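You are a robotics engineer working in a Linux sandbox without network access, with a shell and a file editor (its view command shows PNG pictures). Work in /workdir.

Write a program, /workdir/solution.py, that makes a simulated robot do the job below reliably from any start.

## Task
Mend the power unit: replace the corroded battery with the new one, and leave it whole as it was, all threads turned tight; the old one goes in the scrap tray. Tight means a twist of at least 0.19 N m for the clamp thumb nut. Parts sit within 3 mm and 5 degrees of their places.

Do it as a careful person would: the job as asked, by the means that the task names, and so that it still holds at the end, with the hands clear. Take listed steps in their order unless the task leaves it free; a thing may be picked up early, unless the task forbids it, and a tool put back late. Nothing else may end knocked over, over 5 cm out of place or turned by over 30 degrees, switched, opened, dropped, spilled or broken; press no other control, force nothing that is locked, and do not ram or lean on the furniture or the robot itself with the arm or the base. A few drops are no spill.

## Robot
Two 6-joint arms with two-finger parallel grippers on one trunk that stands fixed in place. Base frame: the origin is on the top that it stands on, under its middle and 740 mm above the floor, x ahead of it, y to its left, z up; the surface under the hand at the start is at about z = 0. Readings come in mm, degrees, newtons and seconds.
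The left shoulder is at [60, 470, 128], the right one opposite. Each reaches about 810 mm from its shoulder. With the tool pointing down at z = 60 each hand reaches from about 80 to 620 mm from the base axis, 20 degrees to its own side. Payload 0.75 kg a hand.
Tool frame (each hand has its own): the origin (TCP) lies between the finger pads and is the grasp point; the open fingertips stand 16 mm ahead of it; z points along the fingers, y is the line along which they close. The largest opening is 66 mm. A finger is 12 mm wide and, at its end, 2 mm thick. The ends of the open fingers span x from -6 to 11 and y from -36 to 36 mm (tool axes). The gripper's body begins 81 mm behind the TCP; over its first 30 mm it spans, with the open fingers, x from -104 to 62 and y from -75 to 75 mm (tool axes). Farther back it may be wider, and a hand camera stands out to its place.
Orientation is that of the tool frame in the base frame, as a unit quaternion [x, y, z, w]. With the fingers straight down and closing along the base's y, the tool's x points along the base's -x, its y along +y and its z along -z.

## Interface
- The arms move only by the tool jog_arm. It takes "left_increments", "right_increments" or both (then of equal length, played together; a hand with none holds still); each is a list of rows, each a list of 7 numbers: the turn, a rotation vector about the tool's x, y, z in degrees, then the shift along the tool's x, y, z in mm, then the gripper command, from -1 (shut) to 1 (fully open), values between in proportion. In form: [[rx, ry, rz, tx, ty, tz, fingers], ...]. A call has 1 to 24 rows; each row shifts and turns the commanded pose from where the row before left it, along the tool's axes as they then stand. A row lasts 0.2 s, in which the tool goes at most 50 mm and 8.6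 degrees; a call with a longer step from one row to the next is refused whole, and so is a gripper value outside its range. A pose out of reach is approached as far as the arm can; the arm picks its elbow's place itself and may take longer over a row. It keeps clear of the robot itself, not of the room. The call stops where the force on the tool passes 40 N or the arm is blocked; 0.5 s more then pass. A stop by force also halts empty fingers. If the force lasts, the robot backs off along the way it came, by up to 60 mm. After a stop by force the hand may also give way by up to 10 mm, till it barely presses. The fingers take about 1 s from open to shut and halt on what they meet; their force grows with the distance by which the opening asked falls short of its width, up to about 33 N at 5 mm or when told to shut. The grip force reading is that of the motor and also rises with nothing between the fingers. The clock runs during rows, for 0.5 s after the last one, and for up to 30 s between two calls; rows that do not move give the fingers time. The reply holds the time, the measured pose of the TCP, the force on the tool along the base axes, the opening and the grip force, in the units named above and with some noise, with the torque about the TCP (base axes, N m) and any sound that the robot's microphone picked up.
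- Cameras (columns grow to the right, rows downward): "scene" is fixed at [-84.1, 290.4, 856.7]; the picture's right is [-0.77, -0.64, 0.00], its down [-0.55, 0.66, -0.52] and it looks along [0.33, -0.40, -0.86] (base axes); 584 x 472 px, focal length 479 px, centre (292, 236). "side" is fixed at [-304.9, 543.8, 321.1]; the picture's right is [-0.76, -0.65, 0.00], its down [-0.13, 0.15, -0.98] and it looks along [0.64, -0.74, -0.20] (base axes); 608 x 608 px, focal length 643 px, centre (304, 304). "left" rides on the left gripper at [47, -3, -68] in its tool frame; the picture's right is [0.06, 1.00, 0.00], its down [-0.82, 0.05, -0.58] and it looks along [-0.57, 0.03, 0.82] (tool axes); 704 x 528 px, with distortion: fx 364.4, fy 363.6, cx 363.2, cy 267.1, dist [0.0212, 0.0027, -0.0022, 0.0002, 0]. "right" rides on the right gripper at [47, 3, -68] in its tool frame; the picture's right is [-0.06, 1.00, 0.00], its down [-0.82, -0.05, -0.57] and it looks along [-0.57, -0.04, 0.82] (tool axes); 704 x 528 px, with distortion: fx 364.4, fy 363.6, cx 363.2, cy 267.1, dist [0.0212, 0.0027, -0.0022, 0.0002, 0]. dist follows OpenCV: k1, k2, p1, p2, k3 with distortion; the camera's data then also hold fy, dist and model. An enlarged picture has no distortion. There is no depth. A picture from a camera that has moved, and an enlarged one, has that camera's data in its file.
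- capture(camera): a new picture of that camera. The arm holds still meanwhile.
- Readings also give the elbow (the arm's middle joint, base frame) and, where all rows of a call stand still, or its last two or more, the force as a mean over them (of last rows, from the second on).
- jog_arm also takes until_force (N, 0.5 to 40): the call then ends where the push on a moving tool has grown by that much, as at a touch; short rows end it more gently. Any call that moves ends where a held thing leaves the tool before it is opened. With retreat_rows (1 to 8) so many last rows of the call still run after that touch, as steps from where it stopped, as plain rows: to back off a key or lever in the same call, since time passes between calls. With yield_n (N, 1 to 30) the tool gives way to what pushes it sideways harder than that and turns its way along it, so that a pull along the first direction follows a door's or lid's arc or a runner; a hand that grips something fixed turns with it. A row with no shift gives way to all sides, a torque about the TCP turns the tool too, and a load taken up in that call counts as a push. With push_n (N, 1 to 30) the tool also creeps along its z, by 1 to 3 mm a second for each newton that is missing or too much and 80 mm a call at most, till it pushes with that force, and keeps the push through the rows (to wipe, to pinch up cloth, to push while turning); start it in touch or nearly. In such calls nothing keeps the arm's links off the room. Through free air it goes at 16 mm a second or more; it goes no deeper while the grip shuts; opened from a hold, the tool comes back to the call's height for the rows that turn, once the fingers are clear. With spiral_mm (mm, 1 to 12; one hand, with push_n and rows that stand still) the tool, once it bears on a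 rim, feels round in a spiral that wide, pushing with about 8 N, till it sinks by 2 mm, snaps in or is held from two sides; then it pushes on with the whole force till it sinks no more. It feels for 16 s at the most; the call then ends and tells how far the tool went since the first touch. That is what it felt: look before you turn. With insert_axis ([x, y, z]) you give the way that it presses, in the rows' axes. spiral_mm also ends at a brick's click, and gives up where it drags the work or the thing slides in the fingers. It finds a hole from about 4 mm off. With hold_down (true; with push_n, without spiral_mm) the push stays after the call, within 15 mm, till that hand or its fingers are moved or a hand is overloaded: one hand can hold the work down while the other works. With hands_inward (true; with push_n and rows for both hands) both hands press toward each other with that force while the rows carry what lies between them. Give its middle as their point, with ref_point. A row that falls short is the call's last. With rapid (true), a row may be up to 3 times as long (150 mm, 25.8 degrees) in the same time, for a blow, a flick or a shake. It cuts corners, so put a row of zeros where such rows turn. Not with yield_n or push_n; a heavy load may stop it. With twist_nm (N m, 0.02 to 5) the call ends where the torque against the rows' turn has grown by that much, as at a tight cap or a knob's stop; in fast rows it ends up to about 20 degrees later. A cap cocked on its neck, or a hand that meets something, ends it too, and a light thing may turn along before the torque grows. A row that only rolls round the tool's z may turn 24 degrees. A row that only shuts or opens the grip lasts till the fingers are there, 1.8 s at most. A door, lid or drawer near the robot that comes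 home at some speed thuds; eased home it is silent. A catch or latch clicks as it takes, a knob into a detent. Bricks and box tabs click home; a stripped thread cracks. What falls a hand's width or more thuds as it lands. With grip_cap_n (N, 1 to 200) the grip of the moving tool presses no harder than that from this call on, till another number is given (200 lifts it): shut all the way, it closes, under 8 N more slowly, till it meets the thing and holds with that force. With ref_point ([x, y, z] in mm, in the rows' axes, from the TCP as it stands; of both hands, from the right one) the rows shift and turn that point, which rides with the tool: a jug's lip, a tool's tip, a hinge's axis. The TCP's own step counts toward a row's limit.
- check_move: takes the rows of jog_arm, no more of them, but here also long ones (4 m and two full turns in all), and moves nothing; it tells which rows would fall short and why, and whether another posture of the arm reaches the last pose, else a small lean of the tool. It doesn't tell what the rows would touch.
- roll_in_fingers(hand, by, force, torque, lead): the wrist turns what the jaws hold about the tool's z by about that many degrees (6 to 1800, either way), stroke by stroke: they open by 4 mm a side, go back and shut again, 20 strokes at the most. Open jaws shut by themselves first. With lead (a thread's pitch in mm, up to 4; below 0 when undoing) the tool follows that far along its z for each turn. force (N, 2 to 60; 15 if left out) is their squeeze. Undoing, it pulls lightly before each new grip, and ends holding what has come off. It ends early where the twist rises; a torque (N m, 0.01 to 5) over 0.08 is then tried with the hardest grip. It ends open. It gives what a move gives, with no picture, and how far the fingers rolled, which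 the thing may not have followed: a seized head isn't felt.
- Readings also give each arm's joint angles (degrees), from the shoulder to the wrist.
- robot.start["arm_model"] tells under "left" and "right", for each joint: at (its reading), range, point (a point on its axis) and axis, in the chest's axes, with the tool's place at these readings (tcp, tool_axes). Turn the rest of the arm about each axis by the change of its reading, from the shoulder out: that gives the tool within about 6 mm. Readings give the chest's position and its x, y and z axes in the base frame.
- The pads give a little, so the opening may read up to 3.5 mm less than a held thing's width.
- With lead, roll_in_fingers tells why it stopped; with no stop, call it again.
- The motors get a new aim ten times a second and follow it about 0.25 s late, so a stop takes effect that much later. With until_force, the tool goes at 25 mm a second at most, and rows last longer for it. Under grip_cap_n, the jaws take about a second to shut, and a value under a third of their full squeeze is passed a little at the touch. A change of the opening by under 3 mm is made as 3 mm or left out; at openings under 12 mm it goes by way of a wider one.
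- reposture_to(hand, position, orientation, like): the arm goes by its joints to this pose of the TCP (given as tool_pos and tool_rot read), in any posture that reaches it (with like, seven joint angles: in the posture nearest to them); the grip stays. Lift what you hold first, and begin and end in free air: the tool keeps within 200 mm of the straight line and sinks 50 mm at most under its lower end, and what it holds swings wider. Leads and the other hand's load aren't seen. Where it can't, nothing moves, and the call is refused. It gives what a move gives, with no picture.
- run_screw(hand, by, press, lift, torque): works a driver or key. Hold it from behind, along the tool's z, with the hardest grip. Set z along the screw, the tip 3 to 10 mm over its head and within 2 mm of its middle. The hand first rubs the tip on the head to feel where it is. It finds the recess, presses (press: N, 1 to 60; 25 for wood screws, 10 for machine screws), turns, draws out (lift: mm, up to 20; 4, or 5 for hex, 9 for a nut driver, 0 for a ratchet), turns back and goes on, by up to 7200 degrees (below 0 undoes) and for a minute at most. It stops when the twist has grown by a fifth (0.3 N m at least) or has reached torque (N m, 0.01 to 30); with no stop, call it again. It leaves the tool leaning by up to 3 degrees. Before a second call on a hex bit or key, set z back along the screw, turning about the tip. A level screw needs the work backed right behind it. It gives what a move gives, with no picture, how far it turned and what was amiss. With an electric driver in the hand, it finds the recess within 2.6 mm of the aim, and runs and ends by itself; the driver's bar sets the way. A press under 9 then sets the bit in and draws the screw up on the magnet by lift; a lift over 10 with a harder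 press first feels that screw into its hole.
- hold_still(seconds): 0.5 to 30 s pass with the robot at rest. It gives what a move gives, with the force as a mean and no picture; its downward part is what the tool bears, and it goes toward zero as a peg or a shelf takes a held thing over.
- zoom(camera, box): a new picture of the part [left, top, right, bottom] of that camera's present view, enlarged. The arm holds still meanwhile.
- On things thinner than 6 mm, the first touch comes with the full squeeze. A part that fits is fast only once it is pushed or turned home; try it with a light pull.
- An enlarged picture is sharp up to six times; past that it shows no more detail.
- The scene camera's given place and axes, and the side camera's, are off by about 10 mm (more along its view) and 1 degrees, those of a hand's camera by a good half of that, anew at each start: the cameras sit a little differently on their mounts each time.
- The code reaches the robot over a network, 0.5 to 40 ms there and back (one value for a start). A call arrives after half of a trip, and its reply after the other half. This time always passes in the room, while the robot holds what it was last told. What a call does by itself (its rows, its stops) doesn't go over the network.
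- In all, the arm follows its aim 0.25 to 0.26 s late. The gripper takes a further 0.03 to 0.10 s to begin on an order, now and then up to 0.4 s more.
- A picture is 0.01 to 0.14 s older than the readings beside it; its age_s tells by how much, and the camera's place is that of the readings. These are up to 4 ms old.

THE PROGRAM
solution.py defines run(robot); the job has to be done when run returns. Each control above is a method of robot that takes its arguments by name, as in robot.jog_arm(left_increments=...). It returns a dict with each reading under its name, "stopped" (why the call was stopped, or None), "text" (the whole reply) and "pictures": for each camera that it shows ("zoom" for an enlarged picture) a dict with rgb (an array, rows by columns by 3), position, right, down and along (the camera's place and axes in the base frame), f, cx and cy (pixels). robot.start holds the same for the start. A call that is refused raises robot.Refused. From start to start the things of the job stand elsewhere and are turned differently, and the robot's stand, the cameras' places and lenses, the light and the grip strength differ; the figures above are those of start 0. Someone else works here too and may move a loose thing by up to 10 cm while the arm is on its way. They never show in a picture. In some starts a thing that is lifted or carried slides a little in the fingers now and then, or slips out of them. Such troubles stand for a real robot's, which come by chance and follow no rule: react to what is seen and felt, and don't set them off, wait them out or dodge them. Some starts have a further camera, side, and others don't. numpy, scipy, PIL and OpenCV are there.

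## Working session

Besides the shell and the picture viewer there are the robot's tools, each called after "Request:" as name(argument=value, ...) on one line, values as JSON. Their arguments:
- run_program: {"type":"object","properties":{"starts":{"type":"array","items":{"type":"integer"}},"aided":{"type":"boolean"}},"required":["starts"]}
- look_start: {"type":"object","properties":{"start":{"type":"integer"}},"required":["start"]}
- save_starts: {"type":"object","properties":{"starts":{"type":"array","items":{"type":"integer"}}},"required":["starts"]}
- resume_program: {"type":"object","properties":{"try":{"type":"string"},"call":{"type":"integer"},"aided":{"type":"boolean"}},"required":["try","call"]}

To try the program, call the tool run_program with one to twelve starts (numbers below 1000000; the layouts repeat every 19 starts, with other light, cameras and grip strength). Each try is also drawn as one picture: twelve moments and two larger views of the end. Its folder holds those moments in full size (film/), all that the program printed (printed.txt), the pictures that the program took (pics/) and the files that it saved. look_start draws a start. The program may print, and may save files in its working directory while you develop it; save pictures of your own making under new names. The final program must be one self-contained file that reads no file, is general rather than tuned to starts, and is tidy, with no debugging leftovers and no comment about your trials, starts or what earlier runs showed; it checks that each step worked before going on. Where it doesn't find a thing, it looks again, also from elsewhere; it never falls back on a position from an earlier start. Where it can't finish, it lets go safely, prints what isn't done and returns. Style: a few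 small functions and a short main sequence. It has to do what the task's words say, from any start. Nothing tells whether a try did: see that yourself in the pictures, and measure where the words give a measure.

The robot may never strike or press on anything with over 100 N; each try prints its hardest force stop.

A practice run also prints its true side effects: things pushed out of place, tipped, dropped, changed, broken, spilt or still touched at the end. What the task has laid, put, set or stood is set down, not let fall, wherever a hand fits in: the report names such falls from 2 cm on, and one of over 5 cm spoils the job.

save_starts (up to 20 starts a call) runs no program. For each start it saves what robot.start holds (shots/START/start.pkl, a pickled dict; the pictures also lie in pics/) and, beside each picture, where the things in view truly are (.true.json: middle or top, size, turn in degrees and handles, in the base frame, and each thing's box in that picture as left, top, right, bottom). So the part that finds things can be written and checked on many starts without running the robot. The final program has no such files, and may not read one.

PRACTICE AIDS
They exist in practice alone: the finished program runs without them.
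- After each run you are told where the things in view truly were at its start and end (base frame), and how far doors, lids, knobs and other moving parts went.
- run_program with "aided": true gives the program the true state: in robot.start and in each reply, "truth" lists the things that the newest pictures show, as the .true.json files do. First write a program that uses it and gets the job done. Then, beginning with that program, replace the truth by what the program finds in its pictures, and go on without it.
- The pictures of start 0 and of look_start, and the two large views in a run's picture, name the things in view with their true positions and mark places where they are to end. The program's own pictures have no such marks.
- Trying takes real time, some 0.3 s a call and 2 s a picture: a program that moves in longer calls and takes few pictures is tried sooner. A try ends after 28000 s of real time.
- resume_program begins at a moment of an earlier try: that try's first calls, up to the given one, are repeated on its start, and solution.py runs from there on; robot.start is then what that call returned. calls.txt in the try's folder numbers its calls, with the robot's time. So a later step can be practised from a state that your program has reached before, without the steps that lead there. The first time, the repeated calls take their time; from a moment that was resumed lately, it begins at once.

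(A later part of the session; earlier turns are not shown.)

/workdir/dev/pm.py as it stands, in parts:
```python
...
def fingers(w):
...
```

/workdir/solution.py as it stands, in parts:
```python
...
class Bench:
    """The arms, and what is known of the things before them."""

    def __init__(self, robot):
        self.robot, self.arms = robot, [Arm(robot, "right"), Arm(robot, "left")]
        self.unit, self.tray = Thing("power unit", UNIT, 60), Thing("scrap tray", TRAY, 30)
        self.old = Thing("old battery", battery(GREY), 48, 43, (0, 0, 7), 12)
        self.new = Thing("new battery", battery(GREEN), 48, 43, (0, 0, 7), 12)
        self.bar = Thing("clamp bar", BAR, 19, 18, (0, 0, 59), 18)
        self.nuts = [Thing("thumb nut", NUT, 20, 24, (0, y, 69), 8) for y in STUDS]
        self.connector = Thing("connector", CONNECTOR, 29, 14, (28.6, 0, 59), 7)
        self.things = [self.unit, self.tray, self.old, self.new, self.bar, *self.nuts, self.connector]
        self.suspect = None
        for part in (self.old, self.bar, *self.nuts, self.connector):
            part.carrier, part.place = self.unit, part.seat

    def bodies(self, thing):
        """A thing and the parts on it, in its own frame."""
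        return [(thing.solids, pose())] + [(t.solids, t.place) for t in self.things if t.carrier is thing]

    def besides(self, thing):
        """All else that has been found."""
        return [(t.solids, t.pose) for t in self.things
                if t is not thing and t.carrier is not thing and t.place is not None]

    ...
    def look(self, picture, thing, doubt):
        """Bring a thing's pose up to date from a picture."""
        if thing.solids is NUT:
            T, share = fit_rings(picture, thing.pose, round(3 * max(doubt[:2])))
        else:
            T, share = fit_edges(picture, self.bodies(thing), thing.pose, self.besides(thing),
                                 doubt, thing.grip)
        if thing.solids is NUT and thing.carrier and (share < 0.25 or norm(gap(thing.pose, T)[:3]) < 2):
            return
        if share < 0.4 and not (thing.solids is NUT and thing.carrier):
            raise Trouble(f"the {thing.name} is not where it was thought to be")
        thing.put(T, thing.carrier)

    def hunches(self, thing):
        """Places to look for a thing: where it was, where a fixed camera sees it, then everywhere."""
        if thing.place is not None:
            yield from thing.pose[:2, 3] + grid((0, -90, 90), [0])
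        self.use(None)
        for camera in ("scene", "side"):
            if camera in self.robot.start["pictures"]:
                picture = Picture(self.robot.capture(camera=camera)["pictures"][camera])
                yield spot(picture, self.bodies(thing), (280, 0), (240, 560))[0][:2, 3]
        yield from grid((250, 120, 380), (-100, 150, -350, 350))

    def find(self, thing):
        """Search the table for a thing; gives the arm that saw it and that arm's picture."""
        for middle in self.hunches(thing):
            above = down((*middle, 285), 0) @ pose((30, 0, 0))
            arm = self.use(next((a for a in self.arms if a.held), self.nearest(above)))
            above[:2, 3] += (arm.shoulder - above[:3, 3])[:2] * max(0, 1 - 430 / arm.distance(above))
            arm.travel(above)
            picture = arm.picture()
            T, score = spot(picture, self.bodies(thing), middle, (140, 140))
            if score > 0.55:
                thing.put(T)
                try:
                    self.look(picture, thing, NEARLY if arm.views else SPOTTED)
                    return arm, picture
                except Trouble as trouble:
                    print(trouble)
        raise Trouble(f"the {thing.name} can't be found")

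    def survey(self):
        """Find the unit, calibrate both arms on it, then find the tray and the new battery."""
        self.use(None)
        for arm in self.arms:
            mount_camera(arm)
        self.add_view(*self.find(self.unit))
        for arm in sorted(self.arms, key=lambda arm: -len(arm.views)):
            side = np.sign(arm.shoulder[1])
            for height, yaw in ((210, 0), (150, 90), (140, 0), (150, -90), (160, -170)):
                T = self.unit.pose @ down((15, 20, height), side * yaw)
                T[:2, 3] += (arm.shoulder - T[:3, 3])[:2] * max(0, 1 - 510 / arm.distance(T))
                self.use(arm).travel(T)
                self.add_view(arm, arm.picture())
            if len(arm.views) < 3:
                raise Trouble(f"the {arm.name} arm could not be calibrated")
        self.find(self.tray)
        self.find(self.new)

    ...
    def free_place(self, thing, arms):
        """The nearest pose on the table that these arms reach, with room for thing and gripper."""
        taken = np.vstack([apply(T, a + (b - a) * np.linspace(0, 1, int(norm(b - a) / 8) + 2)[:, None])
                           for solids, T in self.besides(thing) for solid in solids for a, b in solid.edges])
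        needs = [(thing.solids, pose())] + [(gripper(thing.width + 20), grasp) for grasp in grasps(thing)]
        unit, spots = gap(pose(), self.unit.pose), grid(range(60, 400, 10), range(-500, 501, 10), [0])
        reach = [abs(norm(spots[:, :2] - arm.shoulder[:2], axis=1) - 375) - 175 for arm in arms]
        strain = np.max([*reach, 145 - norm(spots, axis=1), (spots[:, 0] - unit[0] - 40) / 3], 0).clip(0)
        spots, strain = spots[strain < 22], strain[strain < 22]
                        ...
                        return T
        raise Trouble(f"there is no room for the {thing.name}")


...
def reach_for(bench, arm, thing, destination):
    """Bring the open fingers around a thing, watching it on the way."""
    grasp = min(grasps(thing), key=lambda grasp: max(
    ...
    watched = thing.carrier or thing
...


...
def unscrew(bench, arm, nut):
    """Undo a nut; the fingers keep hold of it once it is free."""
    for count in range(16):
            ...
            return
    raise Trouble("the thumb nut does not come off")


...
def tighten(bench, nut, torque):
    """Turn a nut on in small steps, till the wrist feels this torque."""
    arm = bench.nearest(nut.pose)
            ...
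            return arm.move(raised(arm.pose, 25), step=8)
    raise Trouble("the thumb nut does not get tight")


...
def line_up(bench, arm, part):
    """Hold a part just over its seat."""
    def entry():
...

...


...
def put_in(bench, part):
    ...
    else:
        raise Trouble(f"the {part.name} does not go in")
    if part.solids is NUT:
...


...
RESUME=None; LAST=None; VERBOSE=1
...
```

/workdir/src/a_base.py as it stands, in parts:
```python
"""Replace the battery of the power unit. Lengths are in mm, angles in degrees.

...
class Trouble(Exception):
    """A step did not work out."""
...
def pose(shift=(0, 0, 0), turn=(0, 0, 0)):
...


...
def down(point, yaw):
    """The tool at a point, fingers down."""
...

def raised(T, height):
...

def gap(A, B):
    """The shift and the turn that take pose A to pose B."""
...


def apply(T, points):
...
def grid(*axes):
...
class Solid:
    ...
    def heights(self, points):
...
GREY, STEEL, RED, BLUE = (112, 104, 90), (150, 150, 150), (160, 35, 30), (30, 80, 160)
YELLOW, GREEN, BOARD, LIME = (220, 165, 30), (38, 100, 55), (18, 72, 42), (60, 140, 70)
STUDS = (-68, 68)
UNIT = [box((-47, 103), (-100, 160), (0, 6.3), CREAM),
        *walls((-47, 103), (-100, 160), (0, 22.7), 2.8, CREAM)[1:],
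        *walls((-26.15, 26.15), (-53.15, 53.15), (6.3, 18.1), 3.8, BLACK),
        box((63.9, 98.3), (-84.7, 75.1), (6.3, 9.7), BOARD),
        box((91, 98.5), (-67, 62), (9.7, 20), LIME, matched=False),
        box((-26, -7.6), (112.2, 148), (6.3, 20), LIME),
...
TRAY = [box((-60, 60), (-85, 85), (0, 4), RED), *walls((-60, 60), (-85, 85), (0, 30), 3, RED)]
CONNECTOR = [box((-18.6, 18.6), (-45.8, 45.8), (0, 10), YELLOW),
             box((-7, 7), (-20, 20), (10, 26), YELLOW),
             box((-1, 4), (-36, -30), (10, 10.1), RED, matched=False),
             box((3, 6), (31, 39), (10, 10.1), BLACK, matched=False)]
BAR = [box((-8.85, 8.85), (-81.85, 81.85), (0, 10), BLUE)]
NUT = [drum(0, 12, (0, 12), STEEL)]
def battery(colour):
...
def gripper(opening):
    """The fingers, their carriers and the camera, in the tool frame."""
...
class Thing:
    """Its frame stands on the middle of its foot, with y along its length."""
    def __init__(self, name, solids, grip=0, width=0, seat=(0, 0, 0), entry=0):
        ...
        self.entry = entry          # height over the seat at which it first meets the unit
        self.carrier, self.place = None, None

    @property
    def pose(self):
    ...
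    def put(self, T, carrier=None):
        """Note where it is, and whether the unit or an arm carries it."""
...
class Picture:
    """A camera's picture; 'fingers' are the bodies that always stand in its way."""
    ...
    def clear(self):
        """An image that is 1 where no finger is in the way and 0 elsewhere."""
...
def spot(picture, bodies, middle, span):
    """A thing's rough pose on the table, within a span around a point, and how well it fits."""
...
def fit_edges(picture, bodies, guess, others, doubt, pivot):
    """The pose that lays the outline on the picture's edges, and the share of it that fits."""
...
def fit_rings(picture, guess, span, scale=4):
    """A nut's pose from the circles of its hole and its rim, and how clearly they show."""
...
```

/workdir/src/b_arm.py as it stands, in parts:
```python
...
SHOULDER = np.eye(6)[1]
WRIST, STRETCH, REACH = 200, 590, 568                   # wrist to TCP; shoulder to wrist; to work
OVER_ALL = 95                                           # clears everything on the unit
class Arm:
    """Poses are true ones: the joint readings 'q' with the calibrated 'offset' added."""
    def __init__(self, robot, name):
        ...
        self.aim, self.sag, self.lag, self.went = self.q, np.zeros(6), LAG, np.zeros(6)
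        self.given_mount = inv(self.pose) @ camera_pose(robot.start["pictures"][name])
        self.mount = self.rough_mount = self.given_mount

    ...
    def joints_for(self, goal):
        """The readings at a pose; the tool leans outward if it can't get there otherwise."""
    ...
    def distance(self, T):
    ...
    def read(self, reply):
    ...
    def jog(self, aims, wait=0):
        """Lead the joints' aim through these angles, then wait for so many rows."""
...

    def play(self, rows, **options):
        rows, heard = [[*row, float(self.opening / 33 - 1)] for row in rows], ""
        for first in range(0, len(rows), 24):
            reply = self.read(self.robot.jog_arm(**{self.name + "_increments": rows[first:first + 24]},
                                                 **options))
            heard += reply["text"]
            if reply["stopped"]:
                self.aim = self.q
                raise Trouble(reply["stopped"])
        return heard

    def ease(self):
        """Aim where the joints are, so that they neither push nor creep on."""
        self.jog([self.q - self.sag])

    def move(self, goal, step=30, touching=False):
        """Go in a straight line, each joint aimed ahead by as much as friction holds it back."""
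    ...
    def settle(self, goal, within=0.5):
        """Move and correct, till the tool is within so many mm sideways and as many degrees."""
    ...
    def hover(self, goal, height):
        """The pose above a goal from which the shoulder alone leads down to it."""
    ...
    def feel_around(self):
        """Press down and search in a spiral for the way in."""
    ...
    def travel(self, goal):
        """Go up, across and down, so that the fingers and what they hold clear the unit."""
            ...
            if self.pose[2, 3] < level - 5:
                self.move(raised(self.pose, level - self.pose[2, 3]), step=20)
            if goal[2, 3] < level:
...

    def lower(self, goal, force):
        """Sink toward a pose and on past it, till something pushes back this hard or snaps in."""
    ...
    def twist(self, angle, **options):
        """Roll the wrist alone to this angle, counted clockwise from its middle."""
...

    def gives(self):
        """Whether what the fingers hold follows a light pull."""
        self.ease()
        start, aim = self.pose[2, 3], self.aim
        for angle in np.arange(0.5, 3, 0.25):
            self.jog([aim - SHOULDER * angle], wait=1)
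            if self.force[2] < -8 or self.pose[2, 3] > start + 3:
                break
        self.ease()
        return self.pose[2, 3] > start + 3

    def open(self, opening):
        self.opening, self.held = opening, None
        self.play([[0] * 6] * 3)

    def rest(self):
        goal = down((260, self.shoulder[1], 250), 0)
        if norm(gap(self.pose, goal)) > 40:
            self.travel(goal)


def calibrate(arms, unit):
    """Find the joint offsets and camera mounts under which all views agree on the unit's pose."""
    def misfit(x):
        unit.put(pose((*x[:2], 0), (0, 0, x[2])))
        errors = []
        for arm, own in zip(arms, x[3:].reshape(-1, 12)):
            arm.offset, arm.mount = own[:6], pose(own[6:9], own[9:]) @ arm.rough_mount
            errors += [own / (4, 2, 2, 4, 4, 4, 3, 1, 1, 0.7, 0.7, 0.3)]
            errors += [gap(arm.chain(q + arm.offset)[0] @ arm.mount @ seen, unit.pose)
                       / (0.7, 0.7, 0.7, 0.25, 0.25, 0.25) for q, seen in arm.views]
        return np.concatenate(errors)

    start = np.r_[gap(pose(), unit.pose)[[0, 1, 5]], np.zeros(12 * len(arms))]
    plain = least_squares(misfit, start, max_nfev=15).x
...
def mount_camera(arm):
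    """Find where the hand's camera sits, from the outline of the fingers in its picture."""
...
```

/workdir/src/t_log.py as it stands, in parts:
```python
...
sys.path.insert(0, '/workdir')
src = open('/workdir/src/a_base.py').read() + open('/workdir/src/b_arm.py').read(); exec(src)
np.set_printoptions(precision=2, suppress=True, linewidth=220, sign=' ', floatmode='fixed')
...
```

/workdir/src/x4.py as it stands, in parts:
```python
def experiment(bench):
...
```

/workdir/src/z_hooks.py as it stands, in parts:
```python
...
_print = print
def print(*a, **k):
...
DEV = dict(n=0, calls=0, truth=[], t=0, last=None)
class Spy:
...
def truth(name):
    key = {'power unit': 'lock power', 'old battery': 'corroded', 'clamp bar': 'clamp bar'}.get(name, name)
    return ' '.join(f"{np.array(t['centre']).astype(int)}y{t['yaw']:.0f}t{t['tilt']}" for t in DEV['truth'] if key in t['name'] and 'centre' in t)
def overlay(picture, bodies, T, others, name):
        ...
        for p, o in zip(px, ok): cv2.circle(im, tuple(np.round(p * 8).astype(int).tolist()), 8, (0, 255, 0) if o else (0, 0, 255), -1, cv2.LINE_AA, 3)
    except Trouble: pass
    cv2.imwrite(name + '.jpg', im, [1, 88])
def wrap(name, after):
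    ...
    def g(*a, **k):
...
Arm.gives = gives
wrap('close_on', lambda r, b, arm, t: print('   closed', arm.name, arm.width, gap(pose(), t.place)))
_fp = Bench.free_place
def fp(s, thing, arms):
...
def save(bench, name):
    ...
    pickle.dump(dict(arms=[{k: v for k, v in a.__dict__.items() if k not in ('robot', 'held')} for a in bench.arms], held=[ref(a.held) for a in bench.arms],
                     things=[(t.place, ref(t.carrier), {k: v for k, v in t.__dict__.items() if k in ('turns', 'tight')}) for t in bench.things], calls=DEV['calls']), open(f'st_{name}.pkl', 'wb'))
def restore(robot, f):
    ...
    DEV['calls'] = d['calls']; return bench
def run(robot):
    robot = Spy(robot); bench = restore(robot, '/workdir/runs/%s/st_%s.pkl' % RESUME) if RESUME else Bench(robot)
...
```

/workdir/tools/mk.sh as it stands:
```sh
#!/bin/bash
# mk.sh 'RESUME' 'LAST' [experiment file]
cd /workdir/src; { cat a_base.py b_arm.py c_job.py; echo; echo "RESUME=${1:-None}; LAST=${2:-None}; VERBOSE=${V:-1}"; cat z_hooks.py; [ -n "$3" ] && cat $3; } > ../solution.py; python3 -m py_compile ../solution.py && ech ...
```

```bash
cd /workdir; cp -r src src_bak3; python3 - <<'E'
import re
p='/workdir/src/b_arm.py'; s=open(p).read()
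old=s[s.index("    def play(self"):s.index("    def ease(self")]
new='''    def play(self, rows, **options):
        rows, heard = [[*row, float(self.opening / 33 - 1)] for row in rows], ""
        for first in range(0, len(rows), 24):
            call = {self.name + "_increments": rows[first:first + 24], **options}
            reply = self.read(self.robot.jog_arm(**call))
            heard += reply["text"]
            if self.held and self.width < self.held.width - 6:
                self.release().lost = True
                reply["stopped"] = "the part has slipped out of the fingers"
            if reply["stopped"]:
                self.aim = self.q
                raise Trouble(reply["stopped"])
        return heard

'''
s=s.replace(old,new)
old=s[s.index("    def gives(self"):s.index("    def rest(self")]
new='''    def gives(self):
        """Whether what the fingers hold follows a light pull."""
        self.ease()
        level, aim = self.pose[2, 3] + 1.5, self.aim
        for angle in np.arange(0.5, 3, 0.25):
            self.jog([aim - SHOULDER * angle], wait=1)
            if self.pose[2, 3] > level:
                return True
            if self.force[2] < -8:
                break
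        self.ease()
        return False

    def open(self, opening):
        self.opening = min(opening, 66)
        self.play([[0] * 6] * 3)

    def grip(self, thing):
        self.open(0)
        if abs(self.width - thing.width) > 4:
            raise Trouble(f"the fingers missed the {thing.name}")

    def hold(self, thing, grasp):
        thing.carrier, thing.place, self.held = self, inv(grasp), thing

    def release(self):
        thing, self.held = self.held, None
        thing.put(thing.pose)
        return thing

    def rise(self, height, step=8):
        self.move(raised(self.pose, height), step)

'''
s=s.replace(old,new)
s=s.replace("self.move(raised(self.pose, level - self.pose[2, 3]), step=20)","self.rise(level - self.pose[2, 3], step=20)")
open(p,'w').write(s)
p='/workdir/src/a_base.py'; s=open(p).read()
s=s.replace("        self.carrier, self.place = None, None\n","        self.carrier, self.place, self.lost = None, None, False\n")
s=s.replace('''def gap(A, B):''','''def heading(T):
    return np.degrees(np.arctan2(-T[0, 1], T[1, 1]))


def upright(T, height=0):
    return pose((*T[:2, 3], height), (0, 0, heading(T)))


def gap(A, B):''')
open(p,'w').write(s)
E
cat > src/c_job.py <<'E'


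# ---------------------------------------------------------------- the work place

# How far off a thing may be, along and about its own axes.
SPOTTED, NEARLY, JUST_SEEN = (9, 9, 20, 4, 4, 4), (5, 5, 3, 1.2, 1.2, 3), (2, 2, 1.5, 0.7, 0.7, 1)
IN_FINGERS = (1, 2.5, 2.5, 3, 1, 1)


class Bench:
    """The arms, and what is known of the things before them."""

    def __init__(self, robot):
        self.robot, self.arms = robot, [Arm(robot, "right"), Arm(robot, "left")]
        self.unit, self.tray = Thing("power unit", UNIT, 60), Thing("scrap tray", TRAY, 30)
        self.old = Thing("old battery", battery(GREY), 48, 43, (0, 0, 7), 12)
        self.new = Thing("new battery", battery(GREEN), 48, 43, (0, 0, 7), 12)
        self.bar = Thing("clamp bar", BAR, 19, 18, (0, 0, 59), 18)
        self.nuts = [Thing("thumb nut", NUT, 20, 24, (0, y, 69), 8) for y in STUDS]
        self.connector = Thing("connector", CONNECTOR, 29, 14, (28.6, 0, 59), 7)
        self.parts = [self.old, self.new, self.bar, *self.nuts, self.connector]
        self.things = [self.unit, self.tray, *self.parts]
        for part in (self.old, self.bar, *self.nuts, self.connector):
            part.carrier, part.place = self.unit, part.seat

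    def bodies(self, thing):
        """A thing and the parts on it, in its own frame."""
        return [(thing.solids, pose())] + [(t.solids, t.place) for t in self.things if t.carrier is thing]

    def besides(self, thing):
        """All else that has been found."""
        return [(t.solids, t.pose) for t in self.things
                if thing not in (t, t.carrier) and t.place is not None and not t.lost]

    def seat(self, part):
        return self.unit.pose @ part.seat

    def use(self, arm):
        for other in self.arms:
            if other is not arm:
                other.rest()
        return arm

    def nearest(self, T):
        return min(self.arms, key=lambda arm: arm.distance(T))

    def look(self, picture, thing, doubt):
        """Bring a thing's pose up to date from a picture."""
        thing.lost = True
        if thing.solids is NUT:
            T, share = fit_rings(picture, thing.pose, round(3 * max(doubt[:2])))
            if thing.carrier and (share < 0.25 or norm(gap(thing.pose, T)[:3]) < 2):
                T, share = thing.pose, 1        # the fingers hide much of a nut: only a clear shift counts
            elif thing.carrier:
                share = 1
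        else:
            T, share = fit_edges(picture, self.bodies(thing), thing.pose, self.besides(thing),
                                 doubt, thing.grip)
        if share < 0.4:
            raise Trouble(f"the {thing.name} is not where it was thought to be")
        thing.put(T, thing.carrier)
        thing.lost = False

    def hunches(self, thing):
        """Places to look for a thing: where it was, where a fixed camera sees it, then everywhere."""
        if thing.place is not None:
            yield from thing.pose[:2, 3] + grid((0, -90, 90), [0])
        self.use(None)
        for camera in ("scene", "side"):
            if camera in self.robot.start["pictures"]:
                picture = Picture(self.robot.capture(camera=camera)["pictures"][camera])
                yield spot(picture, self.bodies(thing), (280, 0), (240, 560))[0][:2, 3]
        yield from grid((250, 120, 380), (-100, 150, -350, 350))

    def view(self, T, reach, arm=None):
        """An arm and its picture from a pose, or from as near to it as is within this reach."""
        arm = self.use(arm or self.nearest(T))
        back = (arm.shoulder - T[:3, 3]) * (1, 1, 0) * max(0, 1 - reach / arm.distance(T))
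        arm.travel(pose(back) @ T)
        return arm, arm.picture()

    def find(self, thing):
        """Search the table for a thing; gives the arm that saw it and that arm's picture."""
        for middle in self.hunches(thing):
            arm, picture = self.view(down((middle[0] - 30, middle[1], 285), 0), 430)
            T, score = spot(picture, self.bodies(thing), middle, (140, 140))
            if score > 0.55:
                thing.put(T)
                with suppress(Trouble):
                    self.look(picture, thing, NEARLY if arm.views else SPOTTED)
                    return arm, picture
        raise Trouble(f"the {thing.name} can't be found")

    def add_view(self, arm, picture):
        """Use a picture of the unit to calibrate the arms."""
        if not arm.views:
            self.unit.put(spot(picture, self.bodies(self.unit), self.unit.pose[:2, 3], (70, 70))[0])
        with suppress(Trouble):
            self.look(picture, self.unit, NEARLY if len(arm.views) > 1 else SPOTTED)
            arm.views.append((arm.q, inv(picture.place) @ self.unit.pose))
            calibrate(self.arms, self.unit)

    def free_place(self, thing, arms):
        """The nearest pose on the table that these arms reach, with room for thing and gripper."""
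        taken = np.vstack([apply(T, a + (b - a) * np.linspace(0, 1, int(norm(b - a) / 8) + 2)[:, None])
                           for solids, T in self.besides(thing) for solid in solids for a, b in solid.edges])
        needs = [(thing.solids, pose())] + [(gripper(thing.width + 20), grasp) for grasp in grasps(thing)]
        unit, spots = gap(pose(), self.unit.pose), grid(range(60, 400, 10), range(-500, 501, 10), [0])
        reach = [abs(norm(spots[:, :2] - arm.shoulder[:2], axis=1) - 375) - 175 for arm in arms]
        strain = np.max([*reach, 145 - norm(spots, axis=1), (spots[:, 0] - unit[0] - 40) / 3], 0).clip(0)
        spots, strain = spots[strain < 22], strain[strain < 22]
        for point in spots[np.argsort(norm(spots - thing.pose[:3, 3], axis=1) + 50 * strain)]:
            if (norm(taken[:, :2] - point[:2], axis=1).min() > 20
                    and not any(covers(body, point) for body in self.besides(thing))):
                for T in (pose(point, (0, 0, unit[5] + yaw)) for yaw in (0, 90, -90)):
                    if all(solid.heights(apply(inv(T @ place), taken)).max(1).min() > 11
                           for solids, place in needs for solid in solids):
                        return T
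        raise Trouble(f"there is no room for the {thing.name}")


def covers(body, point):
    solids, T = body
    return solids[0].heights(apply(inv(T), point + (0, 0, 2))).max() < 0


def grasps(thing):
    return [down((0, 0, thing.grip), yaw) for yaw in (90, -90)]


# ---------------------------------------------------------------- handling the parts

SWING, THREAD = 165, 6                  # the wrist's turn to either side; mm of stud in a nut
STROKE = 2 * SWING / 360                # mm that a nut travels in one swing
SNUG, TIGHT = 0.2, 0.33                 # N m, as the wrist reads them, its friction included


def best_grasp(arm, thing, *poses):
    """The grasp that needs least turn of the wrist while the thing has these poses."""
    return min(grasps(thing), key=lambda grasp: max(abs(arm.joints_for(T @ grasp)[5]) for T in poses))


def reach_for(bench, arm, thing, destination):
    """Bring the open fingers around a thing, watching it on the way."""
    grasp, watched = best_grasp(arm, thing, thing.pose, destination), thing.carrier or thing
    _, length, height = thing.solids[0].corners.max(0)
    bench.use(arm).open(thing.width + 20)
    arm.travel(thing.pose @ grasp @ pose((length - 25, 0, -70)))
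    bench.look(arm.picture(), watched, NEARLY)
    arm.move(raised(thing.pose @ grasp, 42))
    arm.settle(raised(thing.pose @ grasp, height + 28 - thing.grip), 1)
    bench.look(arm.picture(), watched, JUST_SEEN)
    arm.settle(thing.pose @ grasp, 0.6 if thing.solids is NUT else 0.8)


def pick_up(bench, arm, part, destination):
    """Take a part, from the table or out of the unit, and see how it sits in the fingers."""
    fitted = part.carrier is bench.unit
    reach_for(bench, arm, part, destination)
    if fitted and part.solids is NUT:
        unscrew(arm, part)
    else:
        arm.grip(part)
        hand = inv(part.pose) @ arm.pose
        arm.hold(part, down((0, *hand[1:3, 3]), 90 * np.sign(heading(hand))))
    height = 22 if fitted and part is bench.connector else part.entry + 4 if fitted else 5
    arm.move(raised(arm.pose, height), step=1.5, touching=True)
    arm.rise(10, step=5)
    bench.look(arm.picture(), part, IN_FINGERS)


def face(arm, part, destination):
    """A nut is round: count its turn in the fingers as the one that suits the wrist best."""
    if part.solids is NUT:
        part.place[:3, :3] = best_grasp(arm, part, destination)[:3, :3].T


def let_go(arm):
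    thing = arm.release()
    arm.ease()
    arm.open(thing.width + 16)
    arm.rise(35)


def set_down(bench, arm, place):
    part = arm.held
    face(arm, part, place)
    arm.travel(raised(place, 35) @ inv(part.place))
    with suppress(Trouble):
        bench.look(arm.picture(), part, IN_FINGERS)
    arm.move(raised(place, 6) @ inv(part.place), step=4)
    arm.lower(place @ inv(part.place), 7)
    if part.pose[2, 3] > place[2, 3] + 12:
        raise Trouble(f"something lies under the {part.name}")
    let_go(arm)
    part.put(upright(part.pose, place[2, 3]))


def carry(bench, arm, part, place):
    pick_up(bench, arm, part, place)
    set_down(bench, arm, place)


def regrip(arm, nut, angle):
    """Let go of a nut, turn to this angle, centre the fingers and grip again."""
    arm.open(44)
    arm.twist(angle)
    arm.settle(down(apply(nut.pose, (0, 0, nut.grip + 1)), heading(arm.pose)), 1)
    arm.grip(nut)


def stroke(arm, nut, way):
    """Turn a nut by one swing, up (1) or down (-1) its stud; gives its height over its seat."""
    regrip(arm, nut, way * SWING)
    arm.twist(-way * SWING)
    height = np.clip(gap(nut.seat, nut.place)[2] + way * STROKE, 0, THREAD)
    nut.place = raised(nut.seat, height)
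    return height


def unscrew(arm, nut):
    """Undo a nut; the fingers keep hold of it once it is free."""
    for _ in range(16):
        if stroke(arm, nut, 1) > THREAD - 1 and arm.gives():
            return arm.hold(nut, down((0, 0, nut.grip), 0))
    raise Trouble("the thumb nut does not come off")


def line_up(bench, arm, part):
    """Hold a part just over its seat."""
    def entry():
        return bench.unit.pose @ raised(part.seat, part.entry) @ inv(part.place)

    face(arm, part, bench.seat(part))
    arm.travel(raised(entry(), 25))
    picture = arm.picture()
    bench.look(picture, part, IN_FINGERS)
    bench.look(picture, bench.unit, NEARLY)
    arm.settle(arm.hover(entry(), 6), 1)
    bench.look(arm.picture(), bench.unit, JUST_SEEN)
    if part.solids is NUT:
        before = part.pose
        arm.twist(-SWING)
        part.place = part.place @ pose(turn=(0, 0, gap(part.pose, before)[5]))
    arm.settle(arm.hover(entry(), 5))


def drive_home(bench, arm, part):
    """Push or turn a part that has found its way in; whether it took."""
    if part.solids is NUT:
        arm.twist(SWING)
        return not arm.gives()
    if part is bench.connector:
        return "snap" in arm.lower(bench.seat(part) @ inv(part.place), 37) or not arm.gives()
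    arm.lower(bench.seat(part) @ inv(part.place), 14)
    return gap(bench.seat(part), part.pose)[2] < 2.5


def insert(bench, arm, part):
    for attempt in range(6):
        line_up(bench, arm, part)
        if arm.dip(9) and attempt:
            arm.feel_around()
            arm.dip(1)
        if drive_home(bench, arm, part):
            return
        arm.rise(20, step=5)
    raise Trouble(f"the {part.name} does not go in")


# ---------------------------------------------------------------- the steps

def survey(bench):
    """Find the unit, calibrate both arms on it, then find the tray and the new battery."""
    bench.use(None)
    for arm in bench.arms:
        arm.views = []
        mount_camera(arm)
    bench.add_view(*bench.find(bench.unit))
    for arm in sorted(bench.arms, key=lambda arm: -len(arm.views)):
        for height, yaw in ((210, 0), (150, 90), (140, 0), (150, -90), (160, -170)):
            T = bench.unit.pose @ down((15, 20, height), np.sign(arm.shoulder[1]) * yaw)
            bench.add_view(*bench.view(T, 510, arm))
        if len(arm.views) < 3:
            raise Trouble(f"the {arm.name} arm could not be calibrated")
    bench.unit.lost = False
    bench.find(bench.tray)
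    bench.find(bench.new)


def fetch(bench, part):
    """The arm that is to fit a part; the other one first passes it over, if need be."""
    helper, arm = bench.nearest(part.pose), bench.nearest(bench.seat(part))
    if arm.distance(part.pose) > REACH + 5:
        if helper.distance(bench.seat(part)) < REACH - 45:
            return helper
        carry(bench, helper, part, bench.free_place(part, bench.arms))
    return arm


def take_out(bench, part):
    if part.carrier is bench.unit:
        arm = bench.nearest(part.pose)
        carry(bench, arm, part, bench.free_place(part, [arm]))


def scrap(bench, part):
    """Stand a part in the tray."""
    def in_tray():
        return (abs(apply(inv(bench.tray.pose), part.pose[:3, 3])) < (45, 60, 10)).all()

    if not in_tray():
        bench.find(bench.tray)
        carry(bench, bench.nearest(bench.tray.pose), part, raised(bench.tray.pose, 4))
        bench.look(bench.find(bench.tray)[1], part, NEARLY)
    if not in_tray():
        raise Trouble(f"the {part.name} is not in the tray")


def put_in(bench, part):
    """Fit a part and see that it sits right; a nut is run down to just above the bar."""
    if part.carrier is bench.unit:
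        return
    arm = fetch(bench, part)
    pick_up(bench, arm, part, bench.seat(part))
    insert(bench, arm, part)
    if part.solids is NUT:
        arm.release().put(raised(bench.seat(part), THREAD - STROKE), bench.unit)
        while stroke(arm, part, -1) > STROKE:
            pass
        arm.open(44)
        return arm.rise(25)
    let_go(arm)
    picture = arm.picture()
    bench.look(picture, bench.unit, JUST_SEEN)
    bench.look(picture, part, JUST_SEEN)
    if abs(gap(bench.seat(part), part.pose) / (3, 3, 2.5, 2, 4, 2)).max() > 1:
        raise Trouble(f"the {part.name} does not sit right")
    part.put(bench.seat(part), bench.unit)


def tighten(bench, nut, torque):
    """Turn a nut on in small steps, till the wrist feels this torque."""
    arm = bench.nearest(nut.pose)
    reach_for(bench, arm, nut, nut.pose)
    for _ in range(8):
        regrip(arm, nut, -SWING)
        angle, felt = -SWING, 0
        while angle < SWING - 10 and felt < torque and norm(gap(arm.pose, nut.pose)[:2]) < 2.8:
            angle += np.clip((TIGHT + 0.05 - felt) / 0.033, 3, 12)
            arm.twist(angle)
            felt = arm.torque[2]
        if felt >= torque:
            arm.twist(arm.sense * arm.q[5])
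            arm.open(44)
            return arm.rise(25)
    raise Trouble("the thumb nut does not get tight")


def free_hands(bench):
    """Set down what is held, open the fingers and lift them clear."""
    for arm in bench.arms:
        if arm.held:
            set_down(bench, arm, bench.free_place(arm.held, [arm]))
        arm.open(max(arm.width + 16, 44))
        if arm.pose[2, 3] < OVER_ALL + 25:
            arm.rise(OVER_ALL + 30 - arm.pose[2, 3])


def recover(bench):
    """After a trouble: free the hands, find what was lost and stand loose parts on the table."""
    free_hands(bench)
    for thing in bench.things:
        if thing.lost:
            bench.find(thing)
    for part in bench.parts:
        if part.place is not None and not part.carrier and part.pose[2, 3] > 6.5:
            arm = bench.nearest(part.pose)
            carry(bench, arm, part, bench.free_place(part, [arm]))


def persist(bench, step, *args):
    """Try a step up to six times; whether it worked."""
    for attempt in range(6):
        try:
            if attempt:
                recover(bench)
            step(bench, *args)
            return True
        except (Trouble, bench.robot.Refused) as trouble:
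            print("Trouble:", trouble)
    return False


def plan(bench):
    right, left = bench.nuts
    return [("look the job over", survey),
            ("get the new battery ready", fetch, bench.new),
            ("pull the connector", take_out, bench.connector),
            ("undo the right nut", take_out, right),
            ("undo the left nut", take_out, left),
            ("lift off the clamp bar", take_out, bench.bar),
            ("put the old battery in the tray", scrap, bench.old),
            ("fit the new battery", put_in, bench.new),
            ("fit the clamp bar", put_in, bench.bar),
            ("run on the left nut", put_in, left),
            ("run on the right nut", put_in, right),
            ("snug the right nut", tighten, right, SNUG),
            ("tighten the left nut", tighten, left, TIGHT),
            ("tighten the right nut", tighten, right, TIGHT),
            ("check the left nut", tighten, left, TIGHT),
            ("plug in the connector", put_in, bench.connector),
            ("take the hands away", Bench.use, None)]


def run(robot):
    bench = Bench(robot)
    steps = plan(bench)
    while steps and persist(bench, *steps[0][1:]):
        steps.pop(0)
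    if steps:
        persist(bench, free_hands)
        print("Not done:", "; ".join(step[0] for step in steps))
E
python3 - <<'E'
p='/workdir/src/z_hooks.py'; s=open(p).read()
s=s.replace("wrap('close_on', lambda r, b, arm, t: print('   closed', arm.name, arm.width, gap(pose(), t.place)))\n",
"""_hold = Arm.hold
def hold(s, t, g): _hold(s, t, g); print('   hold', s.name, s.width, g[:3, 3])
Arm.hold = hold
_dip = Arm.dip
def dip(s, d):
    r = _dip(s, d); print('   dip', d, r, s.held and gap(DEV['bench'].seat(s.held), s.held.pose), s.held and truth(s.held.name)); return r
Arm.dip = dip
_put_in = put_in
_tinit = Trouble.__init__
def tinit(s, *a):
    _tinit(s, *a); print('  !! #%d' % DEV['calls'], *a, '<', ' '.join(f.name for f in traceback.extract_stack()[-2:-9:-1]))
Trouble.__init__ = tinit
_let_go = let_go
def let_go(arm):
    t = arm.held; DEV['bench'].seat(t)[2, 3] > 0 and print('   let go', t.name, gap(DEV['bench'].seat(t), t.pose)); _let_go(arm)
""")
s=s.replace("if k in ('turns', 'tight')","if k in ('lost',)")
s=s[:s.index("def run(robot):")]+'''NAMES = 'survey fetch conn nut0 nut1 bar old NEW BAR NUT1 NUT0 T0 T1 T2 T3 CONN rest'.split()
def run(robot):
    robot = Spy(robot); bench = DEV['bench'] = restore(robot, '/workdir/runs/%s/st_%s.pkl' % RESUME) if RESUME else Bench(robot)
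    if 'experiment' in globals(): return experiment(bench)
    return go(bench, RESUME and RESUME[1])
def go(bench, first):
    todo = list(zip(NAMES, plan(bench)))
    try:
        for name, step in todo[NAMES.index(first) if first else 0:NAMES.index(LAST) + 1 if LAST else None]:
            print(f'== {name} call {DEV["calls"]} t {DEV["t"]} cpu {time.process_time():.0f}'); save(bench, name)
            if not persist(bench, *step[1:]):
                _print('NOT DONE', name, DEV['calls']); print('NOT DONE', name); save(bench, 'trouble'); persist(bench, free_hands); break
    except Exception: print(traceback.format_exc()); raise
    print('== end call', DEV['calls']); save(bench, 'end')
'''
open(p,'w').write(s)
E
tools/mk.sh None None; python3 -m pyflakes solution.py 2>/dev/null | head
```

```text
built
```

```bash
cd /workdir; sed -i 's/ and t.place is not None and not t.lost\]/ and t.place is not None]/' src/c_job.py; tools/mk.sh None None
```

```text
built
```

Request:
run_program(starts=[1,3,15,16,10,12], aided=true)

```text
start 1: the program ran to its end; ended at 1128 s after 757 calls; force stops 0; side effects: none; picture: runs/060_start1/film.png
truly, at the start (base frame, mm): new battery middle [435.0, 88.0, 28.0], turned 110.0 degrees; battery clamp bar middle [263.0, -80.0, 64.0], turned -90.0 degrees; clamp thumb nut middle [263.0, -12.0, 75.0], turned -90.0 degrees; clamp thumb nut middle [263.0, -148.0, 75.0], turned -90.0 degrees; battery connector middle [292.0, -80.0, 72.0], turned -90.0 degrees; corroded battery middle [263.0, -80.0, 35.0], turned -90.0 degrees; scrap tray top [301.0, -340.0, 4.0], turned -90.0 degrees; lock power unit middle [291.0, -50.0, 39.0], turned -90.0 degrees; scrap tray middle [301.0, -340.0, 15.0], turned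 -90.0 degrees; leaflet middle [643.0, -8.0, 133.0], turned -89.0 degrees
truly, at the end (base frame, mm): new battery middle [263.0, -80.0, 34.0], turned -90.0 degrees; battery clamp bar middle [262.0, -80.0, 64.0], turned -90.0 degrees; clamp thumb nut middle [262.0, -13.0, 75.0], turned -148.0 degrees; clamp thumb nut middle [262.0, -149.0, 75.0], turned 12.0 degrees; battery connector middle [291.0, -81.0, 72.0], turned -90.0 degrees; corroded battery middle [302.0, -334.0, 32.0], turned -90.0 degrees; scrap tray top [301.0, -340.0, 4.0], turned -90.0 degrees; scrap tray middle [301.0, -340.0, 15.0], turned -90.0 degrees

start 3: the program ran to its end; ended at 1113 s after 757 calls; force stops 0; side effects: none; picture: runs/060_start3/film.png
truly, at the start (base frame, mm): new battery middle [385.0, 121.0, 28.0], turned -28.0 degrees; battery clamp bar middle [263.0, -130.0, 64.0], turned -90.0 degrees; clamp thumb nut middle [263.0, -62.0, 75.0], turned -90.0 degrees; clamp thumb nut middle [263.0, -198.0, 75.0], turned -90.0 degrees; battery connector middle [292.0, -130.0, 72.0], turned -90.0 degrees; corroded battery middle [263.0, -130.0, 35.0], turned -90.0 degrees; scrap tray top [301.0, -390.0, 4.0], turned -90.0 degrees; lock power unit middle [291.0, -100.0, 39.0], turned -90.0 degrees; leaflet middle [586.0, -113.0, 133.0], turned -100.0 degrees; scrap tray middle [301.0, -390.0, 15.0], turned -90.0 degrees
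truly, at the end (base frame, mm): new battery middle [261.0, -130.0, 34.0], turned -90.0 degrees; battery clamp bar middle [262.0, -130.0, 64.0], turned -90.0 degrees; clamp thumb nut middle [262.0, -62.0, 75.0], turned 10.0 degrees; clamp thumb nut middle [261.0, -198.0, 75.0], turned 23.0 degrees; battery connector middle [291.0, -130.0, 72.0], turned -90.0 degrees; corroded battery middle [301.0, -389.0, 32.0], turned -90.0 degrees; scrap tray middle [301.0, -390.0, 15.0], turned -90.0 degrees

start 15: the program ran to its end; ended at 1057 s after 707 calls; force stops 0; side effects: none; picture: runs/060_start15/film.png
truly, at the start (base frame, mm): new battery middle [398.0, 220.0, 28.0], turned 93.0 degrees; battery clamp bar middle [263.0, -130.0, 64.0], turned -90.0 degrees; clamp thumb nut middle [263.0, -62.0, 75.0], turned -90.0 degrees; clamp thumb nut middle [263.0, -198.0, 75.0], turned -90.0 degrees; battery connector middle [292.0, -130.0, 72.0], turned -90.0 degrees; corroded battery middle [263.0, -130.0, 35.0], turned -90.0 degrees; scrap tray top [301.0, -390.0, 4.0], turned -90.0 degrees; lock power unit middle [291.0, -100.0, 39.0], turned -90.0 degrees; scrap tray middle [301.0, -390.0, 15.0], turned -90.0 degrees; leaflet middle [574.0, -145.0, 133.0], turned -105.0 degrees
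truly, at the end (base frame, mm): new battery middle [262.0, -130.0, 34.0], turned -91.0 degrees; battery clamp bar middle [262.0, -130.0, 64.0], turned -91.0 degrees; clamp thumb nut middle [262.0, -62.0, 75.0], turned 43.0 degrees; clamp thumb nut middle [261.0, -198.0, 75.0], turned -17.0 degrees; battery connector middle [291.0, -130.0, 72.0], turned -91.0 degrees; corroded battery middle [302.0, -391.0, 32.0], turned -90.0 degrees; scrap tray middle [301.0, -390.0, 15.0], turned -90.0 degrees

start 16: the program ran to its end; ended at 1157 s after 752 calls; force stops 0; side effects: none; picture: runs/060_start16/film.png
truly, at the start (base frame, mm): new battery middle [389.0, 221.0, 28.0], turned -83.0 degrees; battery clamp bar middle [213.0, 20.0, 64.0], turned -90.0 degrees; clamp thumb nut middle [213.0, 88.0, 75.0], turned -90.0 degrees; clamp thumb nut middle [213.0, -48.0, 75.0], turned -90.0 degrees; battery connector middle [242.0, 20.0, 72.0], turned -90.0 degrees; corroded battery middle [213.0, 20.0, 35.0], turned -90.0 degrees; scrap tray top [251.0, -240.0, 4.0], turned -90.0 degrees; leaflet middle [522.0, -68.0, 133.0], turned -84.0 degrees; lock power unit middle [241.0, 50.0, 39.0], turned -90.0 degrees; scrap tray middle [251.0, -240.0, 15.0], turned -90.0 degrees
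truly, at the end (base frame, mm): new battery middle [212.0, 22.0, 34.0], turned -90.0 degrees; battery clamp bar middle [212.0, 20.0, 64.0], turned -91.0 degrees; clamp thumb nut middle [212.0, 89.0, 75.0], turned 46.0 degrees; clamp thumb nut middle [211.0, -47.0, 75.0], turned -2.0 degrees; battery connector middle [241.0, 21.0, 72.0], turned -91.0 degrees; corroded battery middle [254.0, -239.0, 32.0], turned -90.0 degrees; scrap tray top [251.0, -240.0, 4.0], turned -90.0 degrees; scrap tray middle [251.0, -240.0, 15.0], turned -90.0 degrees; product box middle [646.0, -470.0, 30.0], turned -93.0 degrees

start 10: the program ran to its end; ended at 1056 s after 711 calls; force stops 0; side effects: none; picture: runs/060_start10/film.png
truly, at the start (base frame, mm): new battery middle [341.0, 100.0, 28.0], turned 102.0 degrees; battery clamp bar middle [263.0, -180.0, 64.0], turned -90.0 degrees; clamp thumb nut middle [263.0, -112.0, 75.0], turned -90.0 degrees; clamp thumb nut middle [263.0, -248.0, 75.0], turned -90.0 degrees; battery connector middle [292.0, -180.0, 72.0], turned -90.0 degrees; corroded battery middle [263.0, -180.0, 35.0], turned -90.0 degrees; scrap tray top [301.0, -440.0, 4.0], turned -90.0 degrees; terminal block middle [636.0, 430.0, 8.0], turned -83.0 degrees; scrap tray middle [301.0, -440.0, 15.0], turned -90.0 degrees; sealed screw tub middle [696.0, 330.0, 32.0], turned -86.0 degrees; leaflet middle [543.0, -189.0, 133.0], turned -91.0 degrees; lock power unit middle [291.0, -150.0, 39.0], turned -90.0 degrees
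truly, at the end (base frame, mm): new battery middle [262.0, -180.0, 34.0], turned -91.0 degrees; battery clamp bar middle [262.0, -180.0, 64.0], turned -91.0 degrees; clamp thumb nut middle [262.0, -112.0, 75.0], turned -45.0 degrees; clamp thumb nut middle [261.0, -248.0, 75.0], turned -58.0 degrees; battery connector middle [291.0, -180.0, 72.0], turned -91.0 degrees; corroded battery middle [303.0, -438.0, 32.0], turned -90.0 degrees; scrap tray top [301.0, -440.0, 4.0], turned -90.0 degrees; scrap tray middle [301.0, -440.0, 15.0], turned -90.0 degrees; lock power unit middle [290.0, -150.0, 39.0], turned -91.0 degrees; leaflet middle [543.0, -189.0, 133.0], turned -91.0 degrees

start 12: the program ran to its end; ended at 1659 s after 1090 calls; force stops 1, the hardest at 42 N; side effects: none; picture: runs/060_start12/film.png
truly, at the start (base frame, mm): new battery middle [122.0, 203.0, 28.0], turned -137.0 degrees; battery clamp bar middle [163.0, -30.0, 64.0], turned -90.0 degrees; clamp thumb nut middle [163.0, 38.0, 75.0], turned -90.0 degrees; clamp thumb nut middle [163.0, -98.0, 75.0], turned -90.0 degrees; battery connector middle [192.0, -30.0, 72.0], turned -90.0 degrees; corroded battery middle [163.0, -30.0, 35.0], turned -90.0 degrees; scrap tray top [201.0, -290.0, 4.0], turned -90.0 degrees; leaflet middle [473.0, 38.0, 133.0], turned -77.0 degrees; lock power unit middle [191.0, 0.0, 39.0], turned -90.0 degrees; scrap tray middle [201.0, -290.0, 15.0], turned -90.0 degrees
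truly, at the end (base frame, mm): new battery middle [162.0, -30.0, 34.0], turned -90.0 degrees; battery clamp bar middle [163.0, -30.0, 64.0], turned 90.0 degrees; clamp thumb nut middle [163.0, 37.0, 75.0], turned -128.0 degrees; clamp thumb nut middle [162.0, -99.0, 75.0], turned 19.0 degrees; battery connector middle [192.0, -31.0, 72.0], turned -90.0 degrees; corroded battery middle [201.0, -288.0, 32.0], turned -90.0 degrees; scrap tray top [201.0, -290.0, 4.0], turned -90.0 degrees; scrap tray middle [201.0, -290.0, 15.0], turned -90.0 degrees; product box middle [596.0, -520.0, 30.0], turned -93.0 degrees
```

```bash
cd /workdir; cat > tools/rep.py <<'E'
import sys, glob, re
for d in sorted(sum([glob.glob(f'/workdir/runs/{p}*') for p in sys.argv[1:]], [])):
    step = ''; out = []; dips = {}
    for l in open(d + '/dbg.txt'):
        if l.startswith('=='): step = l.split()[1]
        if l.startswith('  !!') and 'too little' not in l: out.append(f'   {step} {l.strip()[3:150]}')
        if l.startswith('NOT DONE') or 'Traceback' in l: out.append('   ' + l.strip())
        if l.startswith('   dip 9'): dips[step] = dips.get(step, '') + l.split()[2][0]
        for w in ('thud', 'crack'):
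            if w in l and l.startswith('    #'): out.append(f'   {step} {l.strip()[:120]}')
    print(d.split('/')[-1], ' '.join(f'{k}:{v}' for k, v in dips.items())); print(*out, sep='\n', end='\n' if out else '')
E
python3 tools/rep.py 060
```

```text
060_start1 NEW:F BAR:F NUT1:T NUT0:T CONN:T
060_start10 NEW:F BAR:F NUT1:T NUT0:T CONN:F
060_start12 NEW:FFFT BAR:TTTTTTF NUT1:T NUT0:F CONN:TF
   bar #246 the clamp bar is not where it was thought to be < look look set_down carry take_out persist go
   NEW #384 stopped in row 3 (left hand): the force on the tool changed by as much as was asked; the commanded pose now lies on the row's line, as far alo
   BAR #423 the clamp bar is not where it was thought to be < look look line_up insert put_in persist go
   BAR #505 stopped in row 3 (right hand): the force on the tool changed by as much as was asked; the commanded pose now lies on the row's line, as far al
   BAR #529 stopped in row 3 (right hand): the force on the tool changed by as much as was asked; the commanded pose now lies on the row's line, as far al
   BAR #549 stopped in row 6 (right hand): the force on the tool changed by as much as was asked; the commanded pose now lies on the row's line, as far al
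   BAR #570 stopped in row 3 (right hand): the force on the tool changed by as much as was asked; the commanded pose now lies on the row's line, as far al
   BAR #595 stopped in row 3 (right hand): it sank and bears again, or is held from two sides; the commanded pose is now the measured one < play feel_arou
   BAR #596 stopped in row 5 (right hand): the force on the tool changed by as much as was asked; the commanded pose now lies on the row's line, as far al
   BAR #604 the clamp bar does not go in < insert put_in persist go run <module> _run_code
   CONN #1034 stopped in row 1 (right hand): the force on the tool passed its limit at 42 N (the readings are from after the stop); the commanded pose is n
060_start15 NEW:F BAR:F NUT1:F NUT0:T CONN:F
060_start16 NEW:T BAR:T NUT1:TT NUT0:F CONN:T
   NUT1 #453 stopped in row 3 (left hand): the force on the tool changed by as much as was asked; the commanded pose now lies on the row's line, as far alo
060_start3 NEW:T BAR:F NUT1:T NUT0:T CONN:F
```

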